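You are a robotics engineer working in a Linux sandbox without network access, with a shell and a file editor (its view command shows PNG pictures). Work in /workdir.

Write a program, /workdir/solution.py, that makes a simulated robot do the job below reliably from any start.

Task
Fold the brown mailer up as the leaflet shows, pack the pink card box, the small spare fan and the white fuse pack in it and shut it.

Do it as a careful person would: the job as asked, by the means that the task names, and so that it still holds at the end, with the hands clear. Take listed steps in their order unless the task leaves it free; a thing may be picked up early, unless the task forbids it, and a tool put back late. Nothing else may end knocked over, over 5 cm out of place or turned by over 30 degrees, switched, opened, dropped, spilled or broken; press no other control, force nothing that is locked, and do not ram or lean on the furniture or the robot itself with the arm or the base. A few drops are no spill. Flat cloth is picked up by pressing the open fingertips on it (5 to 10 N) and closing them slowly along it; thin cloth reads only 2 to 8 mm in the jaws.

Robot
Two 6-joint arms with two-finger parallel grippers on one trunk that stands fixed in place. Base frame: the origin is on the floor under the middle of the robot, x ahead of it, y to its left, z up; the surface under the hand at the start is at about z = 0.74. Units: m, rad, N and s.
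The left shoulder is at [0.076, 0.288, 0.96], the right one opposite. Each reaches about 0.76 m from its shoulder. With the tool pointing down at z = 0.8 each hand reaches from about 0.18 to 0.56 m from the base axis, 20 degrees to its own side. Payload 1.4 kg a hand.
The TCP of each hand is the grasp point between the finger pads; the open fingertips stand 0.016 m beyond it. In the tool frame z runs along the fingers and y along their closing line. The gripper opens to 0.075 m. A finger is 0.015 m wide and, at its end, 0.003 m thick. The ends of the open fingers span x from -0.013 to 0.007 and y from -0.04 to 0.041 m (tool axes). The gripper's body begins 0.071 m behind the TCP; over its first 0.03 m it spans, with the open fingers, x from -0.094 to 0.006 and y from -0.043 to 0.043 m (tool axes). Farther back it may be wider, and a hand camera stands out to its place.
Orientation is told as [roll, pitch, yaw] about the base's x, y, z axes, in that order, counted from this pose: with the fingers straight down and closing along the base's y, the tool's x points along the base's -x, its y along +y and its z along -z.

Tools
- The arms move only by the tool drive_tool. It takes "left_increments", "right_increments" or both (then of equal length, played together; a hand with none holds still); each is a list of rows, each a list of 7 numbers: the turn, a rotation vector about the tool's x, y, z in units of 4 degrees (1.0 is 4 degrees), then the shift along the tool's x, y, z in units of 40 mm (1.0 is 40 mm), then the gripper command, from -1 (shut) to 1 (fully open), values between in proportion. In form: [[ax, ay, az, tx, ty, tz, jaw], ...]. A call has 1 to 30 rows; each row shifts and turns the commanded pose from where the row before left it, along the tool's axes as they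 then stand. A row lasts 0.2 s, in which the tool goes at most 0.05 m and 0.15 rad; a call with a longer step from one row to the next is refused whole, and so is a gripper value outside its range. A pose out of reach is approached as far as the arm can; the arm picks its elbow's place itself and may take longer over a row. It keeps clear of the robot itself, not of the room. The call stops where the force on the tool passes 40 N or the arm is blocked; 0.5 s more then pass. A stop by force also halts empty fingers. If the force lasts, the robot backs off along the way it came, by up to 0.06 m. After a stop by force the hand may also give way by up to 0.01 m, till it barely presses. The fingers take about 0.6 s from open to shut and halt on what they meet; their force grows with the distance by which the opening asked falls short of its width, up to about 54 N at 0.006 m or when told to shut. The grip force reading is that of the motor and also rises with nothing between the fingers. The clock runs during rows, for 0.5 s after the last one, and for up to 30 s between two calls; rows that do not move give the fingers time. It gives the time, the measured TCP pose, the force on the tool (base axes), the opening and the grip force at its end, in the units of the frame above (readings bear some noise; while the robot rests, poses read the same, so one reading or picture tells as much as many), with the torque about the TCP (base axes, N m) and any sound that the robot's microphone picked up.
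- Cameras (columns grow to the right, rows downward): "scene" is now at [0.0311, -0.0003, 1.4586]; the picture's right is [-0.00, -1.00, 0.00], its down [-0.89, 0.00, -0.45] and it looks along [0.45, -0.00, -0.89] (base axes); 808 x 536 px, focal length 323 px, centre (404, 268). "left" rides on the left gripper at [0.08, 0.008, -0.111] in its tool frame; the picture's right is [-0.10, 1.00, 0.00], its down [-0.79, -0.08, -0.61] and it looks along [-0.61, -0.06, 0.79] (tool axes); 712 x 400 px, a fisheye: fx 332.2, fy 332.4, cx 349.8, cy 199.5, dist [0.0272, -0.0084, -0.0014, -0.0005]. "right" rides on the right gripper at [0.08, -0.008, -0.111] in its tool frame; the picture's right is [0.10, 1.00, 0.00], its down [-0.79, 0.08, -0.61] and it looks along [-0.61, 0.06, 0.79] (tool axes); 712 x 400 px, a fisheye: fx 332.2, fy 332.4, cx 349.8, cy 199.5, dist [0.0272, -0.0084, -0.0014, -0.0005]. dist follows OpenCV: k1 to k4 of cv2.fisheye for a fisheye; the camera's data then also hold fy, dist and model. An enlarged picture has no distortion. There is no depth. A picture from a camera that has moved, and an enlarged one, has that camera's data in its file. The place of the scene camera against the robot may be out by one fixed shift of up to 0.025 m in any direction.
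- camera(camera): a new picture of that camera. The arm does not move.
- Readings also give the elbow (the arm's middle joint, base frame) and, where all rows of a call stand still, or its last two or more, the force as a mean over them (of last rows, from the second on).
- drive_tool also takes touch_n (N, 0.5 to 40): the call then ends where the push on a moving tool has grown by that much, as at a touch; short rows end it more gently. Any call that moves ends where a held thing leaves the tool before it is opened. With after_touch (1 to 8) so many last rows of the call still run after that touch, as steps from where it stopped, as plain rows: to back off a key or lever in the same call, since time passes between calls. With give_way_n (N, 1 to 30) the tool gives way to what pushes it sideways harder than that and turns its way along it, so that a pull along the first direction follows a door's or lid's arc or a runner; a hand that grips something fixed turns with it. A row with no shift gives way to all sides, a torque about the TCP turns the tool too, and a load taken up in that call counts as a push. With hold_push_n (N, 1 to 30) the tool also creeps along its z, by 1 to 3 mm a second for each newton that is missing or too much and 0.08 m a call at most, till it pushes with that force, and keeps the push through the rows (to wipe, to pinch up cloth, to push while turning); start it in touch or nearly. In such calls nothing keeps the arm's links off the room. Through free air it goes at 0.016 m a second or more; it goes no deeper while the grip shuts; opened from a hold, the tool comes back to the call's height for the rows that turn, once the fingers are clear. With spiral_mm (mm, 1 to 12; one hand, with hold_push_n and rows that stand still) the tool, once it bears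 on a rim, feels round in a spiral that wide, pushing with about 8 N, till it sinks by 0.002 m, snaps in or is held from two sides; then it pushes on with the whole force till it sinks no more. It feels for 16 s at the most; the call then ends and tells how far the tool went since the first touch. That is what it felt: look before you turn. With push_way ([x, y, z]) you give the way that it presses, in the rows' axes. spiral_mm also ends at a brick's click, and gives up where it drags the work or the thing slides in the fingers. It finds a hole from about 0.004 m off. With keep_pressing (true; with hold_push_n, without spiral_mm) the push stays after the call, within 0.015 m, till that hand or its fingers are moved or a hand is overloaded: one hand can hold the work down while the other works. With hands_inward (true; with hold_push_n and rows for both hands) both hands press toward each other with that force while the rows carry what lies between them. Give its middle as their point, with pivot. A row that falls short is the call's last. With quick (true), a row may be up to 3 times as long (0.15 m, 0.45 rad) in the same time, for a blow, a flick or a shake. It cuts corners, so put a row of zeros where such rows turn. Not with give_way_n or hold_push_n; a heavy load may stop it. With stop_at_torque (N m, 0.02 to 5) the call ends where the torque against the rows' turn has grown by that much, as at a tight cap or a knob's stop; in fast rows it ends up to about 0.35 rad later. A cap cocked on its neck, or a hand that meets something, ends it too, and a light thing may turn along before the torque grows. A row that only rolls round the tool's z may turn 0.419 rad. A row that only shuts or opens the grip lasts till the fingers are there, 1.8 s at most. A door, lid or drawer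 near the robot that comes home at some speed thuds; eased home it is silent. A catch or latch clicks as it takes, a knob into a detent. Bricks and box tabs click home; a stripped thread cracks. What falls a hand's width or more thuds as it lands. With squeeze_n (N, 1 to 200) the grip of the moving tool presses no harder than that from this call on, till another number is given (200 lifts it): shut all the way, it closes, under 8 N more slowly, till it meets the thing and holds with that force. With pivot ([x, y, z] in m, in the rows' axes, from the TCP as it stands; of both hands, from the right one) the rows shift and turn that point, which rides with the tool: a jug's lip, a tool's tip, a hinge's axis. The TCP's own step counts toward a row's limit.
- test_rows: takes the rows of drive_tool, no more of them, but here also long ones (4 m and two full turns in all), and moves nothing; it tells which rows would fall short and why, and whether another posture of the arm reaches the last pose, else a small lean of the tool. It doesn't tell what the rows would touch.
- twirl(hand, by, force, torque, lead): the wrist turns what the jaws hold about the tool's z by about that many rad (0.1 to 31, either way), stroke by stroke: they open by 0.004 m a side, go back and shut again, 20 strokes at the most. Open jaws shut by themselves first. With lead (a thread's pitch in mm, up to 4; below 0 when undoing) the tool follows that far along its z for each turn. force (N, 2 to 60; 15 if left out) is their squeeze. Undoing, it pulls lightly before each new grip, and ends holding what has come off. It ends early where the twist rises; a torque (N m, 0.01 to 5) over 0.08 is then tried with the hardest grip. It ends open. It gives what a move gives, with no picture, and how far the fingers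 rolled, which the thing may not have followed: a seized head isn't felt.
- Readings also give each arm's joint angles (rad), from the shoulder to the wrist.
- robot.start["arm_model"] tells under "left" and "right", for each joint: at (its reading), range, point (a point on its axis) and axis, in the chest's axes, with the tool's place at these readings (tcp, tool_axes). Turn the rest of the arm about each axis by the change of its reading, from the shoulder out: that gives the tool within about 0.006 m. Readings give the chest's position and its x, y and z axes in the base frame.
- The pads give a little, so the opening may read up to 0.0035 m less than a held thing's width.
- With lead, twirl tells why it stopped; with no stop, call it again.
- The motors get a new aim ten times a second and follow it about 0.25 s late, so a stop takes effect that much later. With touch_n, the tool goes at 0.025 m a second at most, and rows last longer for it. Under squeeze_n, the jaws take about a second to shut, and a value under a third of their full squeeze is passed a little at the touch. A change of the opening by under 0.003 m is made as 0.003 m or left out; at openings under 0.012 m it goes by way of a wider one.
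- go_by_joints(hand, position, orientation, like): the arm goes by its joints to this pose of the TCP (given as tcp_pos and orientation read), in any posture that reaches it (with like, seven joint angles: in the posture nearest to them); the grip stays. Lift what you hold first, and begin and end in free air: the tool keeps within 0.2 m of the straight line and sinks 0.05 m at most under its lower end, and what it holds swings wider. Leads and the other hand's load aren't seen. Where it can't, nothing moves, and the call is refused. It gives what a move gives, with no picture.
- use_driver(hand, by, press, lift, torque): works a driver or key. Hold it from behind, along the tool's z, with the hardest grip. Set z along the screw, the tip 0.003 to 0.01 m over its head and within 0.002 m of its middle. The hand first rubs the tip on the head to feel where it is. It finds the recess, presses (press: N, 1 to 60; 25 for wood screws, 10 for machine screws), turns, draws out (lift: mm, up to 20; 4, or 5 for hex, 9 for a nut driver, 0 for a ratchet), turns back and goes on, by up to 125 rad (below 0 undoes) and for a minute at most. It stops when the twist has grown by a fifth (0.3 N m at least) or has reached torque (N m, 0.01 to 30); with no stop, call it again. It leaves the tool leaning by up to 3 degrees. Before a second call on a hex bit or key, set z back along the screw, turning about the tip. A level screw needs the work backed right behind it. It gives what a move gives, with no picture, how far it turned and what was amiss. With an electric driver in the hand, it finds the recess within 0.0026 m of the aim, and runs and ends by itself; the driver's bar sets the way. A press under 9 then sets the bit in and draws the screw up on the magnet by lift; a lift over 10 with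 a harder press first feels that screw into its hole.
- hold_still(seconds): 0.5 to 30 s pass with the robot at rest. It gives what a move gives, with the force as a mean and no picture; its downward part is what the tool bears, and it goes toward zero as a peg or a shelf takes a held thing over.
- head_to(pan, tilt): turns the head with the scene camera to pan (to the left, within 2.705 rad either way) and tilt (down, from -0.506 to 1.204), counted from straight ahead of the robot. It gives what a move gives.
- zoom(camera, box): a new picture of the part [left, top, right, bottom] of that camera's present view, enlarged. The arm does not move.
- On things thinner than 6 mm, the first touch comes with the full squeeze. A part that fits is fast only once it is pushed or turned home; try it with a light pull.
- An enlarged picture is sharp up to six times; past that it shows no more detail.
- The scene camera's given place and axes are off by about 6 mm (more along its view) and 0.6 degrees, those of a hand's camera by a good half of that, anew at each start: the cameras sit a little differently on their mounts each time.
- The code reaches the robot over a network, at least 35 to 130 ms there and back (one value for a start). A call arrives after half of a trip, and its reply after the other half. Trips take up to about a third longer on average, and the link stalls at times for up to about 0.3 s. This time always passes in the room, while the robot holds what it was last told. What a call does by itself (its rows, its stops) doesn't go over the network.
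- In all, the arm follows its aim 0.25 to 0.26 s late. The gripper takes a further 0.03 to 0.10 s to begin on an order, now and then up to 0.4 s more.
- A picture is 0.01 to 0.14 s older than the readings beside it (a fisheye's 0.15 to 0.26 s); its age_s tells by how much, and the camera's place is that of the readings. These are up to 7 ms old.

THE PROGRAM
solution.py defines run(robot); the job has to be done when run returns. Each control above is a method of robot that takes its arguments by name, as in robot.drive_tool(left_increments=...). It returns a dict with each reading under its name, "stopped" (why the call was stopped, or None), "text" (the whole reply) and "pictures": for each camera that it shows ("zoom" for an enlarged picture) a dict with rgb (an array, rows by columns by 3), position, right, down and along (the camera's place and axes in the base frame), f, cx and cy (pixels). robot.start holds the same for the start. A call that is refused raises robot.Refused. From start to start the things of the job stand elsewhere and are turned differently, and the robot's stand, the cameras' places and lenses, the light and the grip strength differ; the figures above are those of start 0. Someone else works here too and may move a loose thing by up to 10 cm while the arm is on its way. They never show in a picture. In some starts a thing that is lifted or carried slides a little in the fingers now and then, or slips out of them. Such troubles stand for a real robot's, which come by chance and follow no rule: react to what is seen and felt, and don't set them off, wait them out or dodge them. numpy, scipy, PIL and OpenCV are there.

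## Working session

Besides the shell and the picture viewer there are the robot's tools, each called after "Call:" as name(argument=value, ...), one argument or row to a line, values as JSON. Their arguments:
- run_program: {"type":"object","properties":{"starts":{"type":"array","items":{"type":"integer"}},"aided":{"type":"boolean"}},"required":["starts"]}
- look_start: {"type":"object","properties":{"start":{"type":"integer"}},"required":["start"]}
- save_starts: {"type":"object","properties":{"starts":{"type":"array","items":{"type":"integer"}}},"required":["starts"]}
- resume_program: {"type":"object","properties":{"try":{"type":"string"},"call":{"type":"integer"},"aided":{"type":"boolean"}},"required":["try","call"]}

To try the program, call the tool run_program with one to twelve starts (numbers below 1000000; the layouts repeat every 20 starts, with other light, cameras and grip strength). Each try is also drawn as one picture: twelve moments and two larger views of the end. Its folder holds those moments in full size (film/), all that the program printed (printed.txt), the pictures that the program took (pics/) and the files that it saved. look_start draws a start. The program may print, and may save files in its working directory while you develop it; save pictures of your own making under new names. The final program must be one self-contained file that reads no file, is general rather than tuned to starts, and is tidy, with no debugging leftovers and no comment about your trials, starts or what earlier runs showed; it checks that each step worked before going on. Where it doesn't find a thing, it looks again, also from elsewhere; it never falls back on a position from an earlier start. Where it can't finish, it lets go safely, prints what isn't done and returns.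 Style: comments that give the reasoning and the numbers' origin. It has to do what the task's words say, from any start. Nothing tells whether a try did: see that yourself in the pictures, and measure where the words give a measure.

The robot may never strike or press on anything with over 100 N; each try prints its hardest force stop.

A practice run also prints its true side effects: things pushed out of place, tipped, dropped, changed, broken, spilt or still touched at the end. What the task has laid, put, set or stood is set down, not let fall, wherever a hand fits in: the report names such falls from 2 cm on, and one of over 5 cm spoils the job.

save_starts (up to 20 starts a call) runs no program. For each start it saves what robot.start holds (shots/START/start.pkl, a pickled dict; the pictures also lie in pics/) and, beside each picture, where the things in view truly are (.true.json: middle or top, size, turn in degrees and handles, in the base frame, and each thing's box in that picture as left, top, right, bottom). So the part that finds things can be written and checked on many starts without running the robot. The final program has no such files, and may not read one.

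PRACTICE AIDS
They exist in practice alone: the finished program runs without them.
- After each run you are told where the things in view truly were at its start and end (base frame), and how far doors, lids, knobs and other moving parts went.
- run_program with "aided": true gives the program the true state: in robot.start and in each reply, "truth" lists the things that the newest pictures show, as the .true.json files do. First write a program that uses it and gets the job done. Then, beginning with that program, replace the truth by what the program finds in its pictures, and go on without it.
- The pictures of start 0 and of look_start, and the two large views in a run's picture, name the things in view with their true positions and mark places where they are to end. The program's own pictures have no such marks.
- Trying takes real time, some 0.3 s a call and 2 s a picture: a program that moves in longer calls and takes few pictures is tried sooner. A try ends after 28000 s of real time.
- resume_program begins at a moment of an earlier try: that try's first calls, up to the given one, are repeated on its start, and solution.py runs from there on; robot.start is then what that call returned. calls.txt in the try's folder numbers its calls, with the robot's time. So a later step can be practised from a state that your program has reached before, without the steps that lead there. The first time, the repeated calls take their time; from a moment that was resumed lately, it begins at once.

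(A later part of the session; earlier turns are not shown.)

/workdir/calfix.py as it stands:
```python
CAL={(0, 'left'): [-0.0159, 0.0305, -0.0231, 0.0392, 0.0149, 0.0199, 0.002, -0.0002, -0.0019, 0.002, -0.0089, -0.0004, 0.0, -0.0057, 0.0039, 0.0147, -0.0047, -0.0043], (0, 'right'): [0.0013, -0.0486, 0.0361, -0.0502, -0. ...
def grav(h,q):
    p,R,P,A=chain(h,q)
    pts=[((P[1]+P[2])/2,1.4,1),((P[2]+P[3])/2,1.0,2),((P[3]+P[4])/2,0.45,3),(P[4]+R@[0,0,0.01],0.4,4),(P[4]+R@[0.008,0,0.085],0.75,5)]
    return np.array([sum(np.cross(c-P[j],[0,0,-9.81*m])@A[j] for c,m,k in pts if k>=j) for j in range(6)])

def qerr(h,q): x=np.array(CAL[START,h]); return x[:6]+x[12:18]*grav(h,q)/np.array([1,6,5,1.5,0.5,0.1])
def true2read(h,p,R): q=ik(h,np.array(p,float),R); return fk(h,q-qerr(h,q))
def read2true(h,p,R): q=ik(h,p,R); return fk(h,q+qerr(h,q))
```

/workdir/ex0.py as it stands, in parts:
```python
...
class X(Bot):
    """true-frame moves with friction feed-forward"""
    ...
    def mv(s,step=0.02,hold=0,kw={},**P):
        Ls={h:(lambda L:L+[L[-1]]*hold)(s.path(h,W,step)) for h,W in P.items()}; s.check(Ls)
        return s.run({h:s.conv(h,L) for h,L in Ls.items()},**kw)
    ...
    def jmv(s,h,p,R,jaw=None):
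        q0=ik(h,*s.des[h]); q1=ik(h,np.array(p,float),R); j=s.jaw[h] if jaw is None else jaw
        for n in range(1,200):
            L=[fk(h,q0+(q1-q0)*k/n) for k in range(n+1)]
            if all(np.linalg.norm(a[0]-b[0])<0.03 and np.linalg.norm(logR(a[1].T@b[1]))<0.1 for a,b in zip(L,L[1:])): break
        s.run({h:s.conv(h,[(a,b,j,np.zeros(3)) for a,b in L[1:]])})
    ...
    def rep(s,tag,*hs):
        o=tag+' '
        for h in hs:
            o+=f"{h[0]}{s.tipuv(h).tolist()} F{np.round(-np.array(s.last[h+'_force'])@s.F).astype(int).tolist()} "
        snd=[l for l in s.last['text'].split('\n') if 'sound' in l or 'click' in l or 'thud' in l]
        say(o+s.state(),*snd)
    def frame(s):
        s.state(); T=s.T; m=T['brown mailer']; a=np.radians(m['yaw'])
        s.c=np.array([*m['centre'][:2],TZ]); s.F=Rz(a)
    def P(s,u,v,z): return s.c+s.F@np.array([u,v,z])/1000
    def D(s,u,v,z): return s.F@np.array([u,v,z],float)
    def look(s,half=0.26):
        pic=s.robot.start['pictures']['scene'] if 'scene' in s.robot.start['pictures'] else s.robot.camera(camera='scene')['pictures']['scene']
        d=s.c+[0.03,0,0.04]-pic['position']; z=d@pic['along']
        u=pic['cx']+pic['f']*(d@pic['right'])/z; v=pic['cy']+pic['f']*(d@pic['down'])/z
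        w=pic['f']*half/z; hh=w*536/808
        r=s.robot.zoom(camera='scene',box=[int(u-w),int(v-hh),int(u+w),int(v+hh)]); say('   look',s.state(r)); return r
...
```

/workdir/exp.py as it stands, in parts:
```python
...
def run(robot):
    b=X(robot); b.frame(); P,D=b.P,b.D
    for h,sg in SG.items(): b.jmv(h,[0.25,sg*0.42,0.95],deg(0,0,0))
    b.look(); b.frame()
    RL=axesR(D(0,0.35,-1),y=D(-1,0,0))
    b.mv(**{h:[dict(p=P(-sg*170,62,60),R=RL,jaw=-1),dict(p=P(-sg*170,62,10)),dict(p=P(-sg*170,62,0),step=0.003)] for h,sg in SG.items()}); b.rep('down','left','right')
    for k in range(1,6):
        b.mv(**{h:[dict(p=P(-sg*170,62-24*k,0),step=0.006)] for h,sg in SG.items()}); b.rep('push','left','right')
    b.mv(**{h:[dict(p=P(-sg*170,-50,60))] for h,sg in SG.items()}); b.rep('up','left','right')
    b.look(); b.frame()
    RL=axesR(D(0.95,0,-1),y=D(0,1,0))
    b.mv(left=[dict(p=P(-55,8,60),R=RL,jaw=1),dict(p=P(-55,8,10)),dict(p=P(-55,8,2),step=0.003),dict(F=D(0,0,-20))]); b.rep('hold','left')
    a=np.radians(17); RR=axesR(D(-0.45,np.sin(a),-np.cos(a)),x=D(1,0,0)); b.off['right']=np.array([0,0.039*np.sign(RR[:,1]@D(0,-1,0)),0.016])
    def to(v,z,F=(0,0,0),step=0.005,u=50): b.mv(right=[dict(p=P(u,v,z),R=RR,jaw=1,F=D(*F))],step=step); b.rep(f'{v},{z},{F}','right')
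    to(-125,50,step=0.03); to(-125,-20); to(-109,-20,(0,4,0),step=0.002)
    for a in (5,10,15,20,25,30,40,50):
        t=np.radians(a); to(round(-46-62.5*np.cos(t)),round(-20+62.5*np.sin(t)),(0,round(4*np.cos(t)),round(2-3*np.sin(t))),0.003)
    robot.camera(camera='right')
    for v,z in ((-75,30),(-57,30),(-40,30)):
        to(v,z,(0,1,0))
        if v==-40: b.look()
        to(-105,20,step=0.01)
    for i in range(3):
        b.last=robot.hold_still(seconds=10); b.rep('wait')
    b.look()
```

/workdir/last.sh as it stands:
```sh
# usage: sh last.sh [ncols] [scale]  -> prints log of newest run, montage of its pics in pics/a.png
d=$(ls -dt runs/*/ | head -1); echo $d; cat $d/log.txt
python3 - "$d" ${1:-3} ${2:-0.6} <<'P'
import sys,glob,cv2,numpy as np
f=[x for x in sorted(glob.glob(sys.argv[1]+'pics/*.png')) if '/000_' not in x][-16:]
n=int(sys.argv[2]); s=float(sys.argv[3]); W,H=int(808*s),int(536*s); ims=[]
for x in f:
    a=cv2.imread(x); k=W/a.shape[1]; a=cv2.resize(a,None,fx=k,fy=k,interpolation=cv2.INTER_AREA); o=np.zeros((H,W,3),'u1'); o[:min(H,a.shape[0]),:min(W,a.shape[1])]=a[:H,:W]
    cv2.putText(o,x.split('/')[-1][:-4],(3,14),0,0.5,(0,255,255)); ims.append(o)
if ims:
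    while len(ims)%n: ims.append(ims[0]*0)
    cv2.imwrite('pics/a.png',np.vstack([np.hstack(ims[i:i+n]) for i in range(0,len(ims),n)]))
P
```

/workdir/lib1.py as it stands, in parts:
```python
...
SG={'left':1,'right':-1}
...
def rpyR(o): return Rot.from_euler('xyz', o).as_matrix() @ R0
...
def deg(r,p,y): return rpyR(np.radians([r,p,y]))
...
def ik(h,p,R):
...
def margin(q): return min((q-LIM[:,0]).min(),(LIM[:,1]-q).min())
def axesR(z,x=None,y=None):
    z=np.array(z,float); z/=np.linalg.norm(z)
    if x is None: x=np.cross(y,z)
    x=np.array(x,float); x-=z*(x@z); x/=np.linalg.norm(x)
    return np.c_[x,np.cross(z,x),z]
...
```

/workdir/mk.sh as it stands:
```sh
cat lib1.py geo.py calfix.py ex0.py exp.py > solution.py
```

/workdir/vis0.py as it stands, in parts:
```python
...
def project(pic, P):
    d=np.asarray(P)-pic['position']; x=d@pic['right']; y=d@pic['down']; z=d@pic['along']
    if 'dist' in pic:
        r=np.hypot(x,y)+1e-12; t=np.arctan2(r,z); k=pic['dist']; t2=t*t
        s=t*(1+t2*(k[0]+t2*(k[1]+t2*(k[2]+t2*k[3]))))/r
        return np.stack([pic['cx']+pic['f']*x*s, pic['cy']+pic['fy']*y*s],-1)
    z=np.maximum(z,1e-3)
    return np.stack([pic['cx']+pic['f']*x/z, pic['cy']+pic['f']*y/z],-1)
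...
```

Call:
run_program(
  starts=[7],
  aided=true,
)

```text
start 7: the program ran to its end; ended at 89 s after 36 calls; force stops 0; side effects: spares box is still touched; spares box front is still touched; picture: runs/018_start7/film.png
truly, at the start (base frame, m): brown mailer middle [0.471, -0.017, 0.741], turned -84.0 degrees; pink card box middle [0.396, -0.326, 0.748], turned 34.0 degrees; brown mailer inside top [0.475, -0.017, 0.743], turned -84.0 degrees; small spare fan middle [0.555, 0.193, 0.748], turned 56.0 degrees; white fuse pack middle [0.508, -0.331, 0.748], turned 91.0 degrees; brown mailer right front ear middle [0.401, -0.132, 0.741], turned to -0.0 degrees (shut 90.0, open 0.0); brown mailer right inner wall middle [0.49, -0.205, 0.741], turned to -0.0 degrees (shut 90.0, open 0.0); brown mailer right wall top middle [0.487, -0.171, 0.741], turned to -0.0 degrees (shut 90.0, open 0.0); brown mailer right outer wall middle [0.483, -0.136, 0.741], turned to -0.0 degrees (shut 90.0, open 0.0); brown mailer front wall middle [0.389, -0.026, 0.741], turned to 0.0 degrees (shut 90.0, open 0.0); brown mailer right back ear middle [0.563, -0.116, 0.741], turned to 0.0 degrees (shut 90.0, open 0.0); brown mailer left inner wall middle [0.451, 0.171, 0.741], turned to -0.0 degrees (shut 90.0, open 0.0); brown mailer left front ear middle [0.379, 0.082, 0.741], turned to -0.0 degrees (shut 90.0, open 0.0); brown mailer back wall middle [0.554, -0.008, 0.741], turned to -0.0 degrees (shut 90.0, open 0.0); brown mailer left wall top middle [0.455, 0.137, 0.741], turned to -0.0 degrees (shut 90.0, open 0.0); brown mailer right lid wing middle [0.645, -0.1, 0.741], turned to 0.0 degrees (shut 90.0, open 0.0)
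truly, at the end (base frame, m): brown mailer middle [0.368, -0.029, 0.741], turned -83.0 degrees; pink card box middle [0.396, -0.326, 0.748], turned 34.0 degrees; brown mailer inside top [0.372, -0.028, 0.743], turned -83.0 degrees; small spare fan middle [0.555, 0.193, 0.748], turned 56.0 degrees; white fuse pack middle [0.508, -0.331, 0.748], turned 91.0 degrees; brown mailer left outer wall middle [0.354, 0.09, 0.742], turned to 0.1 degrees (shut 90.0, open 0.0); brown mailer right front ear middle [0.301, -0.145, 0.752], turned to 0.0 degrees (shut 90.0, open 0.0); brown mailer front wall middle [0.288, -0.038, 0.752], turned to 20.3 degrees (shut 90.0, open 0.0); brown mailer left back ear middle [0.437, 0.087, 0.742], turned to 0.1 degrees (shut 90.0, open 0.0); brown mailer left wall top middle [0.35, 0.125, 0.742], turned to -0.2 degrees (shut 90.0, open 0.0); brown mailer left front ear middle [0.277, 0.069, 0.752], turned to 0.0 degrees (shut 90.0, open 0.0); brown mailer back wall middle [0.451, -0.019, 0.741], turned to 0.0 degrees (shut 90.0, open 0.0); brown mailer right outer wall middle [0.382, -0.148, 0.742], turned to 0.0 degrees (shut 90.0, open 0.0); brown mailer left inner wall middle [0.347, 0.159, 0.742], turned to 0.1 degrees (shut 90.0, open 0.0); brown mailer right wall top middle [0.386, -0.183, 0.742], turned to -0.1 degrees (shut 90.0, open 0.0); brown mailer right inner wall middle [0.39, -0.216, 0.742], turned to 0.1 degrees (shut 90.0, open 0.0)
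truly, parts that move: brown mailer right front ear turns from 90 (shut) to 0 (open) degrees: -0 at the start, -0 to -0 on the way, 0 at the end; brown mailer right inner wall turns from 90 (shut) to 0 (open) degrees: -0 at the start, -0 to 0.1 on the way, 0.1 at the end; brown mailer right wall top turns from 90 (shut) to 0 (open) degrees: -0 at the start, -0.1 to -0 on the way, -0.1 at the end; brown mailer right outer wall turns from 90 (shut) to 0 (open) degrees: -0 at the start, -0 to -0 on the way, 0 at the end; brown mailer front wall turns from 90 (shut) to 0 (open) degrees: 0 at the start, 0 to 43.4 on the way, 20.3 at the end; brown mailer right back ear turns from 90 (shut) to 0 (open) degrees: 0 at the start, 0 to 0 on the way, 0 at the end; brown mailer left inner wall turns from 90 (shut) to 0 (open) degrees: -0 at the start, -0 to 0.2 on the way, 0.1 at the end; brown mailer left front ear turns from 90 (shut) to 0 (open) degrees: -0 at the start, -0 to -0 on the way, 0 at the end
```

```bash
cd /workdir && sh last.sh 2 0.7 | tail -n +11
```

```text
hold l[-59.8, 1.0, -0.1] F[1, 1, -24] M[0.367, -0.029, 0.741],-84.0,0 
-125,50,(0, 0, 0) r[50.5, -125.5, 49.3] F[0, -2, 1] 
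-125,-20,(0, 0, 0) r[50.7, -128.2, -16.8] F[-4, 6, -15] 
-109,-20,(0, 4, 0) r[48.0, -105.7, -17.7] F[-1, 13, -9] 
-108,-15,(0, 4, 2) r[47.5, -105.7, -14.6] F[1, 6, 5] fw=3
-108,-9,(0, 4, 1) r[47.5, -105.3, -9.1] F[1, 4, 4] fw=8
-106,-4,(0, 4, 1) r[47.7, -104.8, -5.4] F[2, 5, 6] fw=11
-105,1,(0, 4, 1) r[47.6, -103.8, -0.4] F[1, 3, 8] fw=16
-103,6,(0, 4, 1) r[47.9, -102.1, 4.7] F[0, 5, 6] fw=21
-100,11,(0, 3, 1) r[48.2, -100.9, 8.9] F[1, 3, 6] fw=25
-94,20,(0, 3, 0) r[48.5, -96.1, 18.1] F[2, 3, 6] fw=35
-86,28,(0, 3, 0) r[48.4, -90.4, 25.0] F[1, 5, 4] M[0.368, -0.029, 0.741],-84.0,0 fw=43
-75,30,(0, 1, 0) r[48.8, -91.9, 24.4] F[2, 6, -1] fw=43
-105,20,(0, 0, 0) r[51.4, -109.3, 18.7] F[2, -4, 2] fw=22
-57,30,(0, 1, 0) r[53.4, -106.4, 19.1] F[0, 11, -3] fw=23
-105,20,(0, 0, 0) r[51.9, -109.3, 18.7] F[0, -2, 1] fw=22
-40,30,(0, 1, 0) r[54.0, -106.0, 18.4] F[0, 12, -3] M[0.368, -0.029, 0.741],-83.0,0 fw=22
   look fw=22
-105,20,(0, 0, 0) r[52.3, -109.1, 17.8] F[1, -2, 1] fw=21
wait fw=20
wait fw=20
wait fw=20
   look fw=20
```

```bash
cd /workdir && python3 - <<'E'
s=open('exp.py').read()
a=s.index("    to(-125,50,step=0.03)")
s=s[:a]+'''    to(-125,50,step=0.03); to(-125,-14); to(-110,-14,(0,4,0),step=0.002)
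    def at(a,f=1):
        t=np.radians(a)
        if a<73: v,z=-46-62.5*np.cos(t),-16+62.5*np.sin(t)
        else: v,z=-51.5-46*np.cos(t),46*np.sin(t)
        return dict(p=P(50,v,z),F=f*D(0,3,max(0,3*np.cos(t))),step=0.003)
    cur=0
    for a in (45,60,75,90,105,120,135,150):
        b.mv(right=[at(x) for x in range(cur+5,a+1,5)]); b.rep(f'to {a}','right')
        cur=a-35 if a<90 else a-50
        b.mv(right=[at(x,0) for x in range(a-5,cur-1,-5)]); b.rep(f'  back','right')
        b.last=robot.hold_still(seconds=5); b.rep('  wait')
    for i in range(3):
        b.last=robot.hold_still(seconds=30); b.rep('wait')
    b.look()
'''
open('exp.py','w').write(s)
E
sh mk.sh
```

```text
(no output)
```

Call:
run_program(
  starts=[7],
  aided=true,
)

```text
start 7: the program ran to its end; ended at 247 s after 44 calls; force stops 0; side effects: spares box is still touched; spares box front is still touched; picture: runs/019_start7/film.png
truly, at the start (base frame, m): brown mailer middle [0.471, -0.017, 0.741], turned -84.0 degrees; pink card box middle [0.396, -0.326, 0.748], turned 34.0 degrees; brown mailer inside top [0.475, -0.017, 0.743], turned -84.0 degrees; small spare fan middle [0.555, 0.193, 0.748], turned 56.0 degrees; white fuse pack middle [0.508, -0.331, 0.748], turned 91.0 degrees; brown mailer right front ear middle [0.401, -0.132, 0.741], turned to -0.0 degrees (shut 90.0, open 0.0); brown mailer right inner wall middle [0.49, -0.205, 0.741], turned to -0.0 degrees (shut 90.0, open 0.0); brown mailer right wall top middle [0.487, -0.171, 0.741], turned to -0.0 degrees (shut 90.0, open 0.0); brown mailer right outer wall middle [0.483, -0.136, 0.741], turned to -0.0 degrees (shut 90.0, open 0.0); brown mailer front wall middle [0.389, -0.026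, 0.741], turned to 0.0 degrees (shut 90.0, open 0.0); brown mailer right back ear middle [0.563, -0.116, 0.741], turned to 0.0 degrees (shut 90.0, open 0.0); brown mailer left inner wall middle [0.451, 0.171, 0.741], turned to -0.0 degrees (shut 90.0, open 0.0); brown mailer left front ear middle [0.379, 0.082, 0.741], turned to -0.0 degrees (shut 90.0, open 0.0); brown mailer back wall middle [0.554, -0.008, 0.741], turned to -0.0 degrees (shut 90.0, open 0.0); brown mailer left wall top middle [0.455, 0.137, 0.741], turned to -0.0 degrees (shut 90.0, open 0.0); brown mailer right lid wing middle [0.645, -0.1, 0.741], turned to 0.0 degrees (shut 90.0, open 0.0)
truly, at the end (base frame, m): brown mailer middle [0.369, -0.029, 0.741], turned -83.0 degrees; pink card box middle [0.396, -0.326, 0.748], turned 34.0 degrees; brown mailer inside top [0.373, -0.029, 0.743], turned -83.0 degrees; small spare fan middle [0.555, 0.193, 0.748], turned 56.0 degrees; white fuse pack middle [0.508, -0.331, 0.748], turned 91.0 degrees; brown mailer left outer wall middle [0.356, 0.09, 0.742], turned to 0.1 degrees (shut 90.0, open 0.0); brown mailer right front ear middle [0.323, -0.143, 0.771], turned to 0.0 degrees (shut 90.0, open 0.0); brown mailer front wall middle [0.311, -0.036, 0.772], turned to 76.2 degrees (shut 90.0, open 0.0); brown mailer left front ear middle [0.298, 0.071, 0.771], turned to -1.3 degrees (shut 90.0, open 0.0); brown mailer left back ear middle [0.438, 0.087, 0.742], turned to 0.1 degrees (shut 90.0, open 0.0); brown mailer left wall top middle [0.352, 0.125, 0.742], turned to -0.1 degrees (shut 90.0, open 0.0); brown mailer right outer wall middle [0.383, -0.148, 0.742], turned to 0.0 degrees (shut 90.0, open 0.0); brown mailer back wall middle [0.452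, -0.02, 0.742], turned to 0.0 degrees (shut 90.0, open 0.0); brown mailer right wall top middle [0.387, -0.183, 0.742], turned to -0.1 degrees (shut 90.0, open 0.0); brown mailer left inner wall middle [0.348, 0.159, 0.742], turned to 0.1 degrees (shut 90.0, open 0.0); brown mailer right back ear middle [0.462, -0.127, 0.742], turned to 0.0 degrees (shut 90.0, open 0.0)
truly, parts that move: brown mailer right front ear turns from 90 (shut) to 0 (open) degrees: -0 at the start, -0 to -0 on the way, 0 at the end; brown mailer right inner wall turns from 90 (shut) to 0 (open) degrees: -0 at the start, -0 to 0.1 on the way, 0.1 at the end; brown mailer right wall top turns from 90 (shut) to 0 (open) degrees: -0 at the start, -0.1 to -0 on the way, -0.1 at the end; brown mailer right outer wall turns from 90 (shut) to 0 (open) degrees: -0 at the start, -0 to -0 on the way, 0 at the end; brown mailer front wall turns from 90 (shut) to 0 (open) degrees: 0 at the start, 0 to 89.6 on the way, 76.2 at the end; brown mailer right back ear turns from 90 (shut) to 0 (open) degrees: 0 at the start, 0 to 0 on the way, 0 at the end; brown mailer left inner wall turns from 90 (shut) to 0 (open) degrees: -0 at the start, -0 to 0.2 on the way, 0.1 at the end; brown mailer left front ear turns from 90 (shut) to 0 (open) degrees: -0 at the start, -10.2 to -0 on the way, -1.3 at the end
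```

```bash
cd /workdir && sh last.sh 2 0.7 | tail -n +11
```

```text
hold l[-61.6, 0.5, -1.7] F[1, 1, -25] M[0.367, -0.028, 0.741],-84.0,0 
-125,50,(0, 0, 0) r[50.6, -125.5, 49.1] F[1, -2, 2] 
-125,-14,(0, 0, 0) r[51.0, -128.4, -15.3] F[-1, 0, -2] 
-110,-14,(0, 4, 0) r[49.5, -108.3, -14.1] F[1, 6, -2] 
to 45 r[49.9, -92.7, 28.3] F[1, 1, 5] fw=43
  back r[52.1, -109.0, -7.3] F[0, -1, -2] fw=15
  wait fw=15
to 60 r[51.1, -71.6, 39.0] F[0, 3, 4] fw=66
  back r[52.2, -104.3, 8.0] F[0, -1, -2] fw=30
  wait fw=30
to 75 r[49.1, -64.9, 43.9] F[-1, 7, 2] fw=73
  back r[52.2, -97.6, 22.9] F[-2, 2, -1] fw=39
  wait M[0.367, -0.029, 0.741],-84.0,0 fw=39
to 90 r[50.4, -59.2, 44.3] F[-1, 7, -2] fw=80
  back r[52.0, -95.4, 25.3] F[0, -1, -2] fw=42
  wait fw=42
to 105 r[49.9, -52.9, 45.2] F[-1, 9, -4] M[0.368, -0.029, 0.741],-84.0,0 fw=88 lfe=-6
  back r[53.2, -84.7, 35.0] F[1, -3, 1] fw=55 lfe=-1
  wait fw=54 lfe=-1
to 120 r[51.1, -50.9, 39.3] F[-1, 8, -5] fw=90 lfe=-10
  back r[54.7, -73.2, 41.0] F[1, -2, 1] fw=67 lfe=-1
  wait fw=66 lfe=-1
to 135 r[52.1, -50.3, 30.1] F[-1, 11, -4] fw=89 lfe=-10
  back r[56.1, -65.6, 42.4] F[-1, -2, 2] fw=74 lfe=-1
  wait fw=73 lfe=-1
to 150 r[53.0, -50.3, 19.0] F[-2, 10, -6] fw=86 lfe=-1
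  back r[58.2, -61.1, 38.5] F[0, -4, 4] M[0.369, -0.029, 0.741],-84.0,0 fw=77 lfe=-1
  wait fw=77 lfe=-1
wait fw=76 lfe=-1
wait fw=76 lfe=-1
wait M[0.369, -0.029, 0.741],-83.0,0 fw=76 lfe=-1
   look fw=76 lfe=-1
```

```bash
cd /workdir && sed -i 's/P(-55,8,/P(-55,55,/g; s/for a in (45,60,75,90,105,120,135,150):/for a in (60,90,105,120,135,150,165):/; s/cur=a-35 if a<90 else a-50/cur=max(0,a-65)/; s/D(0,3,max(0,3\*np.cos(t)))/D(0,3*max(np.sin(t),a<90),3*np.cos(t))/' exp.py && sh mk.sh
```

```text
(no output)
```

Call:
run_program(
  starts=[7],
  aided=true,
)

```text
start 7: the program ran to its end; ended at 258 s after 47 calls; force stops 0; side effects: spares box is still touched; spares box front is still touched; spares box back is still touched; picture: runs/020_start7/film.png
truly, at the start (base frame, m): brown mailer middle [0.471, -0.017, 0.741], turned -84.0 degrees; pink card box middle [0.396, -0.326, 0.748], turned 34.0 degrees; brown mailer inside top [0.475, -0.017, 0.743], turned -84.0 degrees; small spare fan middle [0.555, 0.193, 0.748], turned 56.0 degrees; white fuse pack middle [0.508, -0.331, 0.748], turned 91.0 degrees; brown mailer right front ear middle [0.401, -0.132, 0.741], turned to -0.0 degrees (shut 90.0, open 0.0); brown mailer right inner wall middle [0.49, -0.205, 0.741], turned to -0.0 degrees (shut 90.0, open 0.0); brown mailer right wall top middle [0.487, -0.171, 0.741], turned to -0.0 degrees (shut 90.0, open 0.0); brown mailer right outer wall middle [0.483, -0.136, 0.741], turned to -0.0 degrees (shut 90.0, open 0.0); brown mailer front wall middle [0.389, -0.026, 0.741], turned to 0.0 degrees (shut 90.0, open 0.0); brown mailer right back ear middle [0.563, -0.116, 0.741], turned to 0.0 degrees (shut 90.0, open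 0.0); brown mailer left inner wall middle [0.451, 0.171, 0.741], turned to -0.0 degrees (shut 90.0, open 0.0); brown mailer left front ear middle [0.379, 0.082, 0.741], turned to -0.0 degrees (shut 90.0, open 0.0); brown mailer back wall middle [0.554, -0.008, 0.741], turned to -0.0 degrees (shut 90.0, open 0.0); brown mailer left wall top middle [0.455, 0.137, 0.741], turned to -0.0 degrees (shut 90.0, open 0.0); brown mailer right lid wing middle [0.645, -0.1, 0.741], turned to 0.0 degrees (shut 90.0, open 0.0)
truly, at the end (base frame, m): brown mailer middle [0.369, -0.029, 0.741], turned -84.0 degrees; pink card box middle [0.396, -0.326, 0.748], turned 34.0 degrees; brown mailer inside top [0.373, -0.028, 0.743], turned -84.0 degrees; small spare fan middle [0.555, 0.193, 0.748], turned 56.0 degrees; white fuse pack middle [0.508, -0.331, 0.748], turned 91.0 degrees; brown mailer left back ear middle [0.438, 0.087, 0.742], turned to 0.3 degrees (shut 90.0, open 0.0); brown mailer right front ear middle [0.322, -0.139, 0.773], turned to -32.4 degrees (shut 90.0, open 0.0); brown mailer back wall middle [0.451, -0.02, 0.741], turned to -0.0 degrees (shut 90.0, open 0.0); brown mailer front wall middle [0.322, -0.034, 0.772], turned to 99.0 degrees (shut 90.0, open 0.0); brown mailer left outer wall middle [0.355, 0.09, 0.742], turned to 0.1 degrees (shut 90.0, open 0.0); brown mailer right outer wall middle [0.382, -0.148, 0.742], turned to -0.0 degrees (shut 90.0, open 0.0); brown mailer left wall top middle [0.352, 0.125, 0.742], turned to -0.1 degrees (shut 90.0, open 0.0); brown mailer left lid wing middle [0.521, 0.089, 0.742], turned to 0.3 degrees (shut 90.0, open 0.0); brown mailer right wall top middle [0.386, -0.183, 0.742], turned to -0.1 degrees (shut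 90.0, open 0.0); brown mailer left front ear middle [0.299, 0.068, 0.773], turned to -32.4 degrees (shut 90.0, open 0.0); brown mailer right back ear middle [0.462, -0.127, 0.742], turned to 0.1 degrees (shut 90.0, open 0.0)
truly, parts that move: brown mailer right front ear turns from 90 (shut) to 0 (open) degrees: -0 at the start, -65 to -0 on the way, -32.4 at the end; brown mailer right inner wall turns from 90 (shut) to 0 (open) degrees: -0 at the start, -0 to 0.1 on the way, 0.1 at the end; brown mailer right wall top turns from 90 (shut) to 0 (open) degrees: -0 at the start, -0.1 to -0 on the way, -0.1 at the end; brown mailer right outer wall turns from 90 (shut) to 0 (open) degrees: -0 at the start, -0 to -0 on the way, -0 at the end; brown mailer front wall turns from 90 (shut) to 0 (open) degrees: 0 at the start, -0.1 to 157.6 on the way, 99 at the end; brown mailer right back ear turns from 90 (shut) to 0 (open) degrees: 0 at the start, 0 to 0.1 on the way, 0.1 at the end; brown mailer left inner wall turns from 90 (shut) to 0 (open) degrees: -0 at the start, -0 to 0.1 on the way, 0.1 at the end; brown mailer left front ear turns from 90 (shut) to 0 (open) degrees: -0 at the start, -65 to -0 on the way, -32.4 at the end
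```

```bash
cd /workdir && sh last.sh 2 0.7 | tail -n +11
```

```text
hold l[-59.5, 50.4, 0.0] F[1, 3, -24] M[0.368, -0.029, 0.741],-84.0,0 
-125,50,(0, 0, 0) r[50.1, -125.5, 48.9] F[2, -3, 2] 
-125,-14,(0, 0, 0) r[51.3, -127.5, -15.3] F[1, 0, -3] 
-110,-14,(0, 4, 0) r[49.2, -108.3, -14.5] F[-2, 7, -4] 
to 60 r[50.1, -81.3, 37.9] F[-1, 8, 1] M[0.368, -0.029, 0.742],-84.0,0 fw=57
  back r[52.4, -110.4, -15.9] F[-1, 1, -6] M[0.368, -0.029, 0.741],-84.0,0 fw=22
  wait fw=22
to 90 r[48.3, -60.7, 43.4] F[-1, 9, -1] fw=78
  back r[51.8, -102.8, 8.9] F[-1, -2, -2] fw=39
  wait fw=39
to 105 r[47.5, -45.2, 44.3] F[1, 7, -2] fw=100
  back r[50.5, -92.7, 25.5] F[-2, 0, -2] fw=50
  wait fw=50
to 120 r[47.1, -28.3, 39.9] F[-1, 6, -2] fw=124
  back r[51.2, -81.0, 34.6] F[1, -3, 2] fw=64
  wait fw=64
to 135 r[49.0, -20.2, 35.2] F[-1, 7, -5] fw=136 lfe=-2 rfe=-2
  back r[52.1, -66.9, 42.5] F[0, -2, 1] fw=75 lfe=-1 rfe=-1
  wait fw=75 lfe=-1 rfe=-1
to 150 r[50.4, -14.4, 31.6] F[-2, 7, -11] fw=144 lfe=-19 rfe=-19
  back r[52.4, -56.7, 43.8] F[0, -3, 0] fw=87 lfe=-6 rfe=-6
  wait fw=87 lfe=-6 rfe=-6
to 165 r[51.6, -6.6, 22.4] F[-3, 4, -12] fw=158 lfe=-65 rfe=-65
  back r[51.1, -45.1, 45.1] F[0, -3, 0] fw=103 lfe=-32 rfe=-32
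  wait fw=103 lfe=-32 rfe=-32
wait M[0.369, -0.029, 0.741],-84.0,0 fw=101 lfe=-32 rfe=-32
wait fw=100 lfe=-32 rfe=-32
wait fw=99 lfe=-32 rfe=-32
   look fw=99 lfe=-32 rfe=-32
```

```bash
cd /workdir && python3 - <<'E'
s=open('exp.py').read()
a=s.index("    cur=0")
s=s[:a]+'''    cur=0
    for a,w in ((105,0),(105,0),(105,0),(105,10),(105,30),(105,120),(130,0),(130,60)):
        b.mv(right=[at(x) for x in range(cur+5,a+1,5)]); b.rep(f'to {a}','right')
        while w>0: b.last=robot.hold_still(seconds=min(w,30)); w-=30; b.rep(' held','right')
        cur=30
        b.mv(right=[at(x,0) for x in range(a-5,cur-1,-5)]); b.rep(f'  back','right')
    for i in range(3):
        b.last=robot.hold_still(seconds=30); b.rep('wait')
    b.look()
'''
open('exp.py','w').write(s)
E
sh mk.sh
```

```text
(no output)
```

Call:
run_program(
  starts=[7],
  aided=true,
)

```text
start 7: the program ran to its end; ended at 471 s after 49 calls; force stops 0; side effects: spares box is still touched; spares box back is still touched; picture: runs/021_start7/film.png
truly, at the start (base frame, m): brown mailer middle [0.471, -0.017, 0.741], turned -84.0 degrees; pink card box middle [0.396, -0.326, 0.748], turned 34.0 degrees; brown mailer inside top [0.475, -0.017, 0.743], turned -84.0 degrees; small spare fan middle [0.555, 0.193, 0.748], turned 56.0 degrees; white fuse pack middle [0.508, -0.331, 0.748], turned 91.0 degrees; brown mailer right front ear middle [0.401, -0.132, 0.741], turned to -0.0 degrees (shut 90.0, open 0.0); brown mailer right inner wall middle [0.49, -0.205, 0.741], turned to -0.0 degrees (shut 90.0, open 0.0); brown mailer right wall top middle [0.487, -0.171, 0.741], turned to -0.0 degrees (shut 90.0, open 0.0); brown mailer right outer wall middle [0.483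, -0.136, 0.741], turned to -0.0 degrees (shut 90.0, open 0.0); brown mailer front wall middle [0.389, -0.026, 0.741], turned to 0.0 degrees (shut 90.0, open 0.0); brown mailer right back ear middle [0.563, -0.116, 0.741], turned to 0.0 degrees (shut 90.0, open 0.0); brown mailer left inner wall middle [0.451, 0.171, 0.741], turned to -0.0 degrees (shut 90.0, open 0.0); brown mailer left front ear middle [0.379, 0.082, 0.741], turned to -0.0 degrees (shut 90.0, open 0.0); brown mailer back wall middle [0.554, -0.008, 0.741], turned to -0.0 degrees (shut 90.0, open 0.0); brown mailer left wall top middle [0.455, 0.137, 0.741], turned to -0.0 degrees (shut 90.0, open 0.0); brown mailer right lid wing middle [0.645, -0.1, 0.741], turned to 0.0 degrees (shut 90.0, open 0.0)
truly, at the end (base frame, m): brown mailer middle [0.37, -0.029, 0.741], turned -84.0 degrees; pink card box middle [0.396, -0.326, 0.748], turned 34.0 degrees; brown mailer inside top [0.374, -0.029, 0.743], turned -84.0 degrees; small spare fan middle [0.555, 0.193, 0.748], turned 56.0 degrees; white fuse pack middle [0.508, -0.331, 0.748], turned 91.0 degrees; brown mailer right front ear middle [0.325, -0.143, 0.771], turned to 0.0 degrees (shut 90.0, open 0.0); brown mailer left back ear middle [0.439, 0.086, 0.742], turned to 0.3 degrees (shut 90.0, open 0.0); brown mailer front wall middle [0.313, -0.036, 0.772], turned to 78.9 degrees (shut 90.0, open 0.0); brown mailer back wall middle [0.452, -0.02, 0.741], turned to -0.0 degrees (shut 90.0, open 0.0); brown mailer left outer wall middle [0.357, 0.09, 0.742], turned to 0.1 degrees (shut 90.0, open 0.0); brown mailer right outer wall middle [0.383, -0.149, 0.742], turned to -0.0 degrees (shut 90.0, open 0.0); brown mailer left wall top middle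 [0.353, 0.125, 0.742], turned to -0.1 degrees (shut 90.0, open 0.0); brown mailer left lid wing middle [0.522, 0.088, 0.742], turned to 0.2 degrees (shut 90.0, open 0.0); brown mailer left front ear middle [0.301, 0.071, 0.771], turned to 0.0 degrees (shut 90.0, open 0.0); brown mailer right wall top middle [0.387, -0.183, 0.742], turned to -0.1 degrees (shut 90.0, open 0.0); brown mailer lid middle [0.533, -0.011, 0.741], turned to 0.0 degrees (shut 90.0, open 0.0)
truly, parts that move: brown mailer right front ear turns from 90 (shut) to 0 (open) degrees: -0 at the start, -0 to 0.1 on the way, 0 at the end; brown mailer right inner wall turns from 90 (shut) to 0 (open) degrees: -0 at the start, -0 to 0.1 on the way, 0.1 at the end; brown mailer right wall top turns from 90 (shut) to 0 (open) degrees: -0 at the start, -0.1 to -0 on the way, -0.1 at the end; brown mailer right outer wall turns from 90 (shut) to 0 (open) degrees: -0 at the start, -0 to -0 on the way, -0 at the end; brown mailer front wall turns from 90 (shut) to 0 (open) degrees: 0 at the start, 0 to 133.1 on the way, 78.9 at the end; brown mailer right back ear turns from 90 (shut) to 0 (open) degrees: 0 at the start, 0 to 0.1 on the way, 0.1 at the end; brown mailer left inner wall turns from 90 (shut) to 0 (open) degrees: -0 at the start, -0 to 0.2 on the way, 0.1 at the end; brown mailer left front ear turns from 90 (shut) to 0 (open) degrees: -0 at the start, -0 to -0 on the way, 0 at the end
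```

```bash
cd /workdir && sh last.sh 2 0.7 | tail -n +15
```

```text
to 105 r[49.3, -48.0, 44.3] F[-1, 6, -3] M[0.368, -0.029, 0.741],-84.0,0 fw=96
  back r[53.0, -101.6, 14.5] F[-1, -2, -2] fw=47
to 105 r[47.3, -41.1, 46.4] F[1, 7, -2] fw=105
  back r[52.8, -101.4, 15.1] F[-1, -1, -2] fw=53
to 105 r[46.6, -38.8, 47.2] F[0, 5, -1] fw=107
  back r[52.3, -101.1, 14.7] F[-1, 0, -2] fw=57
to 105 r[47.2, -37.3, 47.9] F[0, 5, -1] fw=109
 held r[47.2, -36.9, 47.8] F[1, 6, 0] fw=109
  back r[53.5, -102.4, 15.3] F[-2, 0, -1] fw=64
to 105 r[46.4, -35.4, 48.9] F[0, 6, 0] fw=111
 held r[46.5, -34.4, 48.8] F[0, 4, -1] fw=112
  back r[53.6, -102.0, 16.5] F[0, -1, 0] fw=65
to 105 r[46.7, -33.9, 49.7] F[0, 5, -2] fw=112
 held r[46.8, -33.0, 49.5] F[0, 4, -1] M[0.369, -0.029, 0.741],-84.0,0 fw=113
 held r[47.0, -32.4, 49.6] F[0, 2, -1] fw=113
 held r[47.0, -31.9, 49.5] F[1, 3, -1] fw=113
 held r[47.0, -31.6, 49.3] F[0, 3, -2] fw=114
  back r[54.4, -101.4, 18.9] F[-2, -1, -2] fw=67
to 130 r[46.5, -17.4, 41.1] F[1, 5, -2] fw=133
  back r[54.0, -102.2, 17.4] F[0, 1, -2] fw=72
to 130 r[47.8, -17.1, 42.5] F[-1, 4, -3] fw=132
 held r[48.1, -16.5, 42.0] F[0, 3, -2] fw=132
 held r[48.1, -16.1, 41.9] F[1, 2, -2] M[0.37, -0.029, 0.741],-84.0,0 fw=133
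  back r[54.6, -102.1, 18.0] F[-1, -1, -2] fw=79
wait fw=79
wait fw=79
wait fw=79
   look fw=79
```

```bash
cd /workdir
cat > exp.py <<'E'
START=7
def lift(b,h,hinge,L,v,amax,pre=2.5,tilt=8,dt=10,out=(1,0),pitch=0.3,press=3):
    P,D=b.P,b.D; o=np.array([*out,0.]); s=np.array([-o[1],o[0],0]); s=s if s[1]>=0 else -s; Z=np.array([0,0,1.])
    t=np.radians(tilt); y=D(*(o*np.cos(t)-Z*np.sin(t))); z=D(*((-o*np.sin(t)-Z*np.cos(t))*np.cos(pitch)+s*np.sin(pitch)))
    R=max((axesR(z,y=k*y) for k in (1,-1)),key=lambda R:margin(ik(h,P(*(o*(hinge+L)+s*v))-R@[0,0,0.016],R)))
    b.off[h]=np.array([0.0065 if R[2,0]<-0.05 else 0,0.0375*np.sign(R[:,1]@y),0.016])
    at=lambda r,zz: P(*(o*r+s*v+Z*zz))
    e=hinge+L
    b.mv(**{h:[dict(p=at(e+6,50),R=R,jaw=1),dict(p=at(e+5,8)),dict(p=at(e+5,0),step=0.004),dict(F=-press*Z)]}); b.rep('down',h)
    b.mv(**{h:[dict(p=at(e-1,0),F=D(*(-(pre+press)*o-press*Z)),n=3)]}); b.rep('in',h)
    W=[dict(F=D(*(-pre*o)),n=1)]
    for a in range(dt,amax+1,dt):
        t=np.radians(a); W.append(dict(p=at(hinge+(L-1)*np.cos(t),(L-1)*np.sin(t)),F=D(*(-pre*(o*np.cos(t)+Z*np.sin(t)))),n=1))
    b.mv(**{h:W}); b.rep('arc',h)
    b.last=b.robot.hold_still(seconds=3); b.rep('held',h)
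    b.mv(**{h:[dict(p=at(e+15,L*np.sin(t)),F=0*Z)]}); b.rep('off',h)
    b.mv(**{h:[dict(p=at(e+15,90))]})
def run(robot):
    b=X(robot); b.frame(); P,D=b.P,b.D
    for h,sg in SG.items(): b.jmv(h,[0.25,sg*0.42,0.95],deg(0,0,0))
    b.look(); b.frame()
    RL=axesR(D(0.3,0.35,-1),y=D(-1,0,0))
    b.mv(**{h:[dict(p=P(-sg*170,62,60),R=axesR(D(0,0.35,-1),y=D(-1,0,0)),jaw=-1),dict(p=P(-sg*170,62,10)),dict(p=P(-sg*170,62,0),step=0.003),dict(p=P(-sg*170,-5,0),step=0.006),dict(p=P(-sg*170,5,80))] for h,sg in SG.items()})
    b.look(); b.frame()
    RL=axesR(D(0.95,0,-1),y=D(0,1,0))
    b.mv(left=[dict(p=P(-40,40,60),R=RL,jaw=1),dict(p=P(-40,40,10)),dict(p=P(-40,40,2),step=0.003),dict(F=D(0,0,-20))]); b.rep('hold','left')
    lift(b,'right',154.7,65.6,-25,60)
    lift(b,'right',77,54.7,175,40,pitch=0.5)
    lift(b,'right',51.5,63.5,50,40,out=(0,-1),pitch=-0.3)
    b.look()
E
sh mk.sh
```

```text
(no output)
```

Call:
run_program(
  starts=[7],
  aided=true,
)

```text
start 7: the program ran to its end; ended at 61 s after 27 calls; force stops 0; side effects: spares box is still touched; spares box back is still touched; picture: runs/022_start7/film.png
truly, at the start (base frame, m): brown mailer middle [0.471, -0.017, 0.741], turned -84.0 degrees; pink card box middle [0.396, -0.326, 0.748], turned 34.0 degrees; brown mailer inside top [0.475, -0.017, 0.743], turned -84.0 degrees; small spare fan middle [0.555, 0.193, 0.748], turned 56.0 degrees; white fuse pack middle [0.508, -0.331, 0.748], turned 91.0 degrees; brown mailer right front ear middle [0.401, -0.132, 0.741], turned to -0.0 degrees (shut 90.0, open 0.0); brown mailer right inner wall middle [0.49, -0.205, 0.741], turned to -0.0 degrees (shut 90.0, open 0.0); brown mailer right wall top middle [0.487, -0.171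, 0.741], turned to -0.0 degrees (shut 90.0, open 0.0); brown mailer right outer wall middle [0.483, -0.136, 0.741], turned to -0.0 degrees (shut 90.0, open 0.0); brown mailer front wall middle [0.389, -0.026, 0.741], turned to 0.0 degrees (shut 90.0, open 0.0); brown mailer right back ear middle [0.563, -0.116, 0.741], turned to 0.0 degrees (shut 90.0, open 0.0); brown mailer left inner wall middle [0.451, 0.171, 0.741], turned to -0.0 degrees (shut 90.0, open 0.0); brown mailer left front ear middle [0.379, 0.082, 0.741], turned to -0.0 degrees (shut 90.0, open 0.0); brown mailer back wall middle [0.554, -0.008, 0.741], turned to -0.0 degrees (shut 90.0, open 0.0); brown mailer left wall top middle [0.455, 0.137, 0.741], turned to -0.0 degrees (shut 90.0, open 0.0); brown mailer right lid wing middle [0.645, -0.1, 0.741], turned to 0.0 degrees (shut 90.0, open 0.0)
truly, at the end (base frame, m): brown mailer middle [0.422, -0.023, 0.741], turned -83.0 degrees; pink card box middle [0.396, -0.326, 0.748], turned 34.0 degrees; brown mailer inside top [0.426, -0.023, 0.743], turned -83.0 degrees; small spare fan middle [0.555, 0.193, 0.748], turned 56.0 degrees; white fuse pack middle [0.508, -0.331, 0.748], turned 91.0 degrees; brown mailer back wall middle [0.505, -0.014, 0.741], turned to -0.0 degrees (shut 90.0, open 0.0); brown mailer left back ear middle [0.491, 0.093, 0.742], turned to 0.2 degrees (shut 90.0, open 0.0); brown mailer left outer wall middle [0.408, 0.096, 0.742], turned to 0.3 degrees (shut 90.0, open 0.0); brown mailer left wall top middle [0.404, 0.13, 0.742], turned to -0.1 degrees (shut 90.0, open 0.0); brown mailer front wall middle [0.34, -0.033, 0.742], turned to 0.7 degrees (shut 90.0, open 0.0); brown mailer right front ear middle [0.354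, -0.14, 0.742], turned to 0.0 degrees (shut 90.0, open 0.0); brown mailer left lid wing middle [0.574, 0.095, 0.742], turned to 0.1 degrees (shut 90.0, open 0.0); brown mailer left front ear middle [0.329, 0.074, 0.742], turned to 0.0 degrees (shut 90.0, open 0.0); brown mailer lid middle [0.586, -0.004, 0.742], turned to 0.3 degrees (shut 90.0, open 0.0); brown mailer left inner wall middle [0.401, 0.164, 0.742], turned to 0.1 degrees (shut 90.0, open 0.0); brown mailer right outer wall middle [0.436, -0.143, 0.742], turned to 0.1 degrees (shut 90.0, open 0.0)
truly, parts that move: brown mailer right front ear turns from 90 (shut) to 0 (open) degrees: -0 at the start, -0 to -0 on the way, 0 at the end; brown mailer right inner wall turns from 90 (shut) to 0 (open) degrees: -0 at the start, -0 to 0.1 on the way, 0.1 at the end; brown mailer right wall top turns from 90 (shut) to 0 (open) degrees: -0 at the start, -0.1 to -0 on the way, -0.1 at the end; brown mailer right outer wall turns from 90 (shut) to 0 (open) degrees: -0 at the start, -0 to 0.1 on the way, 0.1 at the end; brown mailer front wall turns from 90 (shut) to 0 (open) degrees: 0 at the start, 0 to 0.7 on the way, 0.7 at the end; brown mailer right back ear turns from 90 (shut) to 0 (open) degrees: 0 at the start, 0 to 0 on the way, 0 at the end; brown mailer left inner wall turns from 90 (shut) to 0 (open) degrees: -0 at the start, -0 to 0.1 on the way, 0.1 at the end; brown mailer left front ear turns from 90 (shut) to 0 (open) degrees: -0 at the start, -0 to -0 on the way, 0 at the end
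```

```bash
cd /workdir && sh last.sh 2 0.7
```

```text
runs/022_start7/
   look 
   look M[0.422, -0.023, 0.742],-84.0,0 
hold l[-44.7, 32.5, -1.7] F[0, -1, -22] M[0.422, -0.023, 0.741],-84.0,0 
down r[225.2, -27.3, -0.8] F[-1, 0, -6] 
in r[218.6, -27.1, -0.6] F[-6, 3, -6] 
arc r[181.2, -30.0, 49.9] F[-1, 0, 2] 
held r[180.9, -29.8, 50.1] F[-1, -1, 2] 
off r[234.9, -24.6, 56.5] F[1, -3, 1] 
down r[136.5, 171.8, -2.0] F[1, -6, -5] 
in r[123.7, 171.3, -1.6] F[-6, 4, -3] M[0.422, -0.023, 0.741],-83.0,0 
arc r[107.3, 169.0, 27.8] F[2, -5, 2] rlw=1
held r[106.4, 168.7, 27.8] F[0, -1, 1] rlw=1
off r[151.8, 172.1, 29.8] F[0, 1, 1] rlw=1
down r[52.7, -121.9, 0.6] F[0, 0, -8] 
in r[53.3, -110.7, 0.9] F[-2, 10, -4] 
arc r[48.9, -86.5, 39.7] F[-1, 2, 2] fw=1
held r[48.9, -86.0, 40.1] F[1, 1, 2] fw=1
off r[49.4, -130.4, 40.0] F[1, -1, 2] fw=1
   look fw=1
```

```bash
cd /workdir && cat >> ex0.py <<'E'
def tipzoom(b,h,half=55):
    c=b.robot.start['pictures'][h]; p0,R0_=np.array(b.robot.start[h+'_tcp_pos']),rpyR(b.robot.start[h+'_orientation'])
    uv=project(c,p0+R0_@b.off[h]); return b.robot.zoom(camera=h,box=[int(uv[0]-half*1.5),int(uv[1]-half),int(uv[0]+half*1.5),int(uv[1]+half)])
E
echo "cat lib1.py geo.py vis0.py calfix.py ex0.py exp.py > solution.py" > mk.sh
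python3 - <<'E'
s=open('exp.py').read()
s=s.replace("b.rep('down',h)","b.rep('down',h); tipzoom(b,h,40)").replace("b.rep('in',h)","b.rep('in',h); tipzoom(b,h,40)")
s=s.replace("    b.mv(**{h:W}); b.rep('arc',h)","    b.mv(**{h:W[:1]}); b.rep('unl',h); tipzoom(b,h,40)\n    b.mv(**{h:W[1:2]}); b.rep('arc',h); tipzoom(b,h,40)\n    b.mv(**{h:W[2:]}); b.rep('arc',h)")
s=s.replace("    b.look()\n","")
open('exp.py','w').write(s)
E
sh mk.sh; cat runs/022_start7/calls.txt | head -12 | cut -c1-100
```

```text
1 1.0 s drive_tool
2 3.2 s drive_tool
3 3.3 s zoom
4 10.0 s drive_tool
5 13.6 s drive_tool
6 13.6 s zoom
7 20.3 s drive_tool
8 21.2 s drive_tool
9 24.5 s drive_tool
10 25.7 s drive_tool
11 27.6 s drive_tool
12 31.2 s hold_still
```

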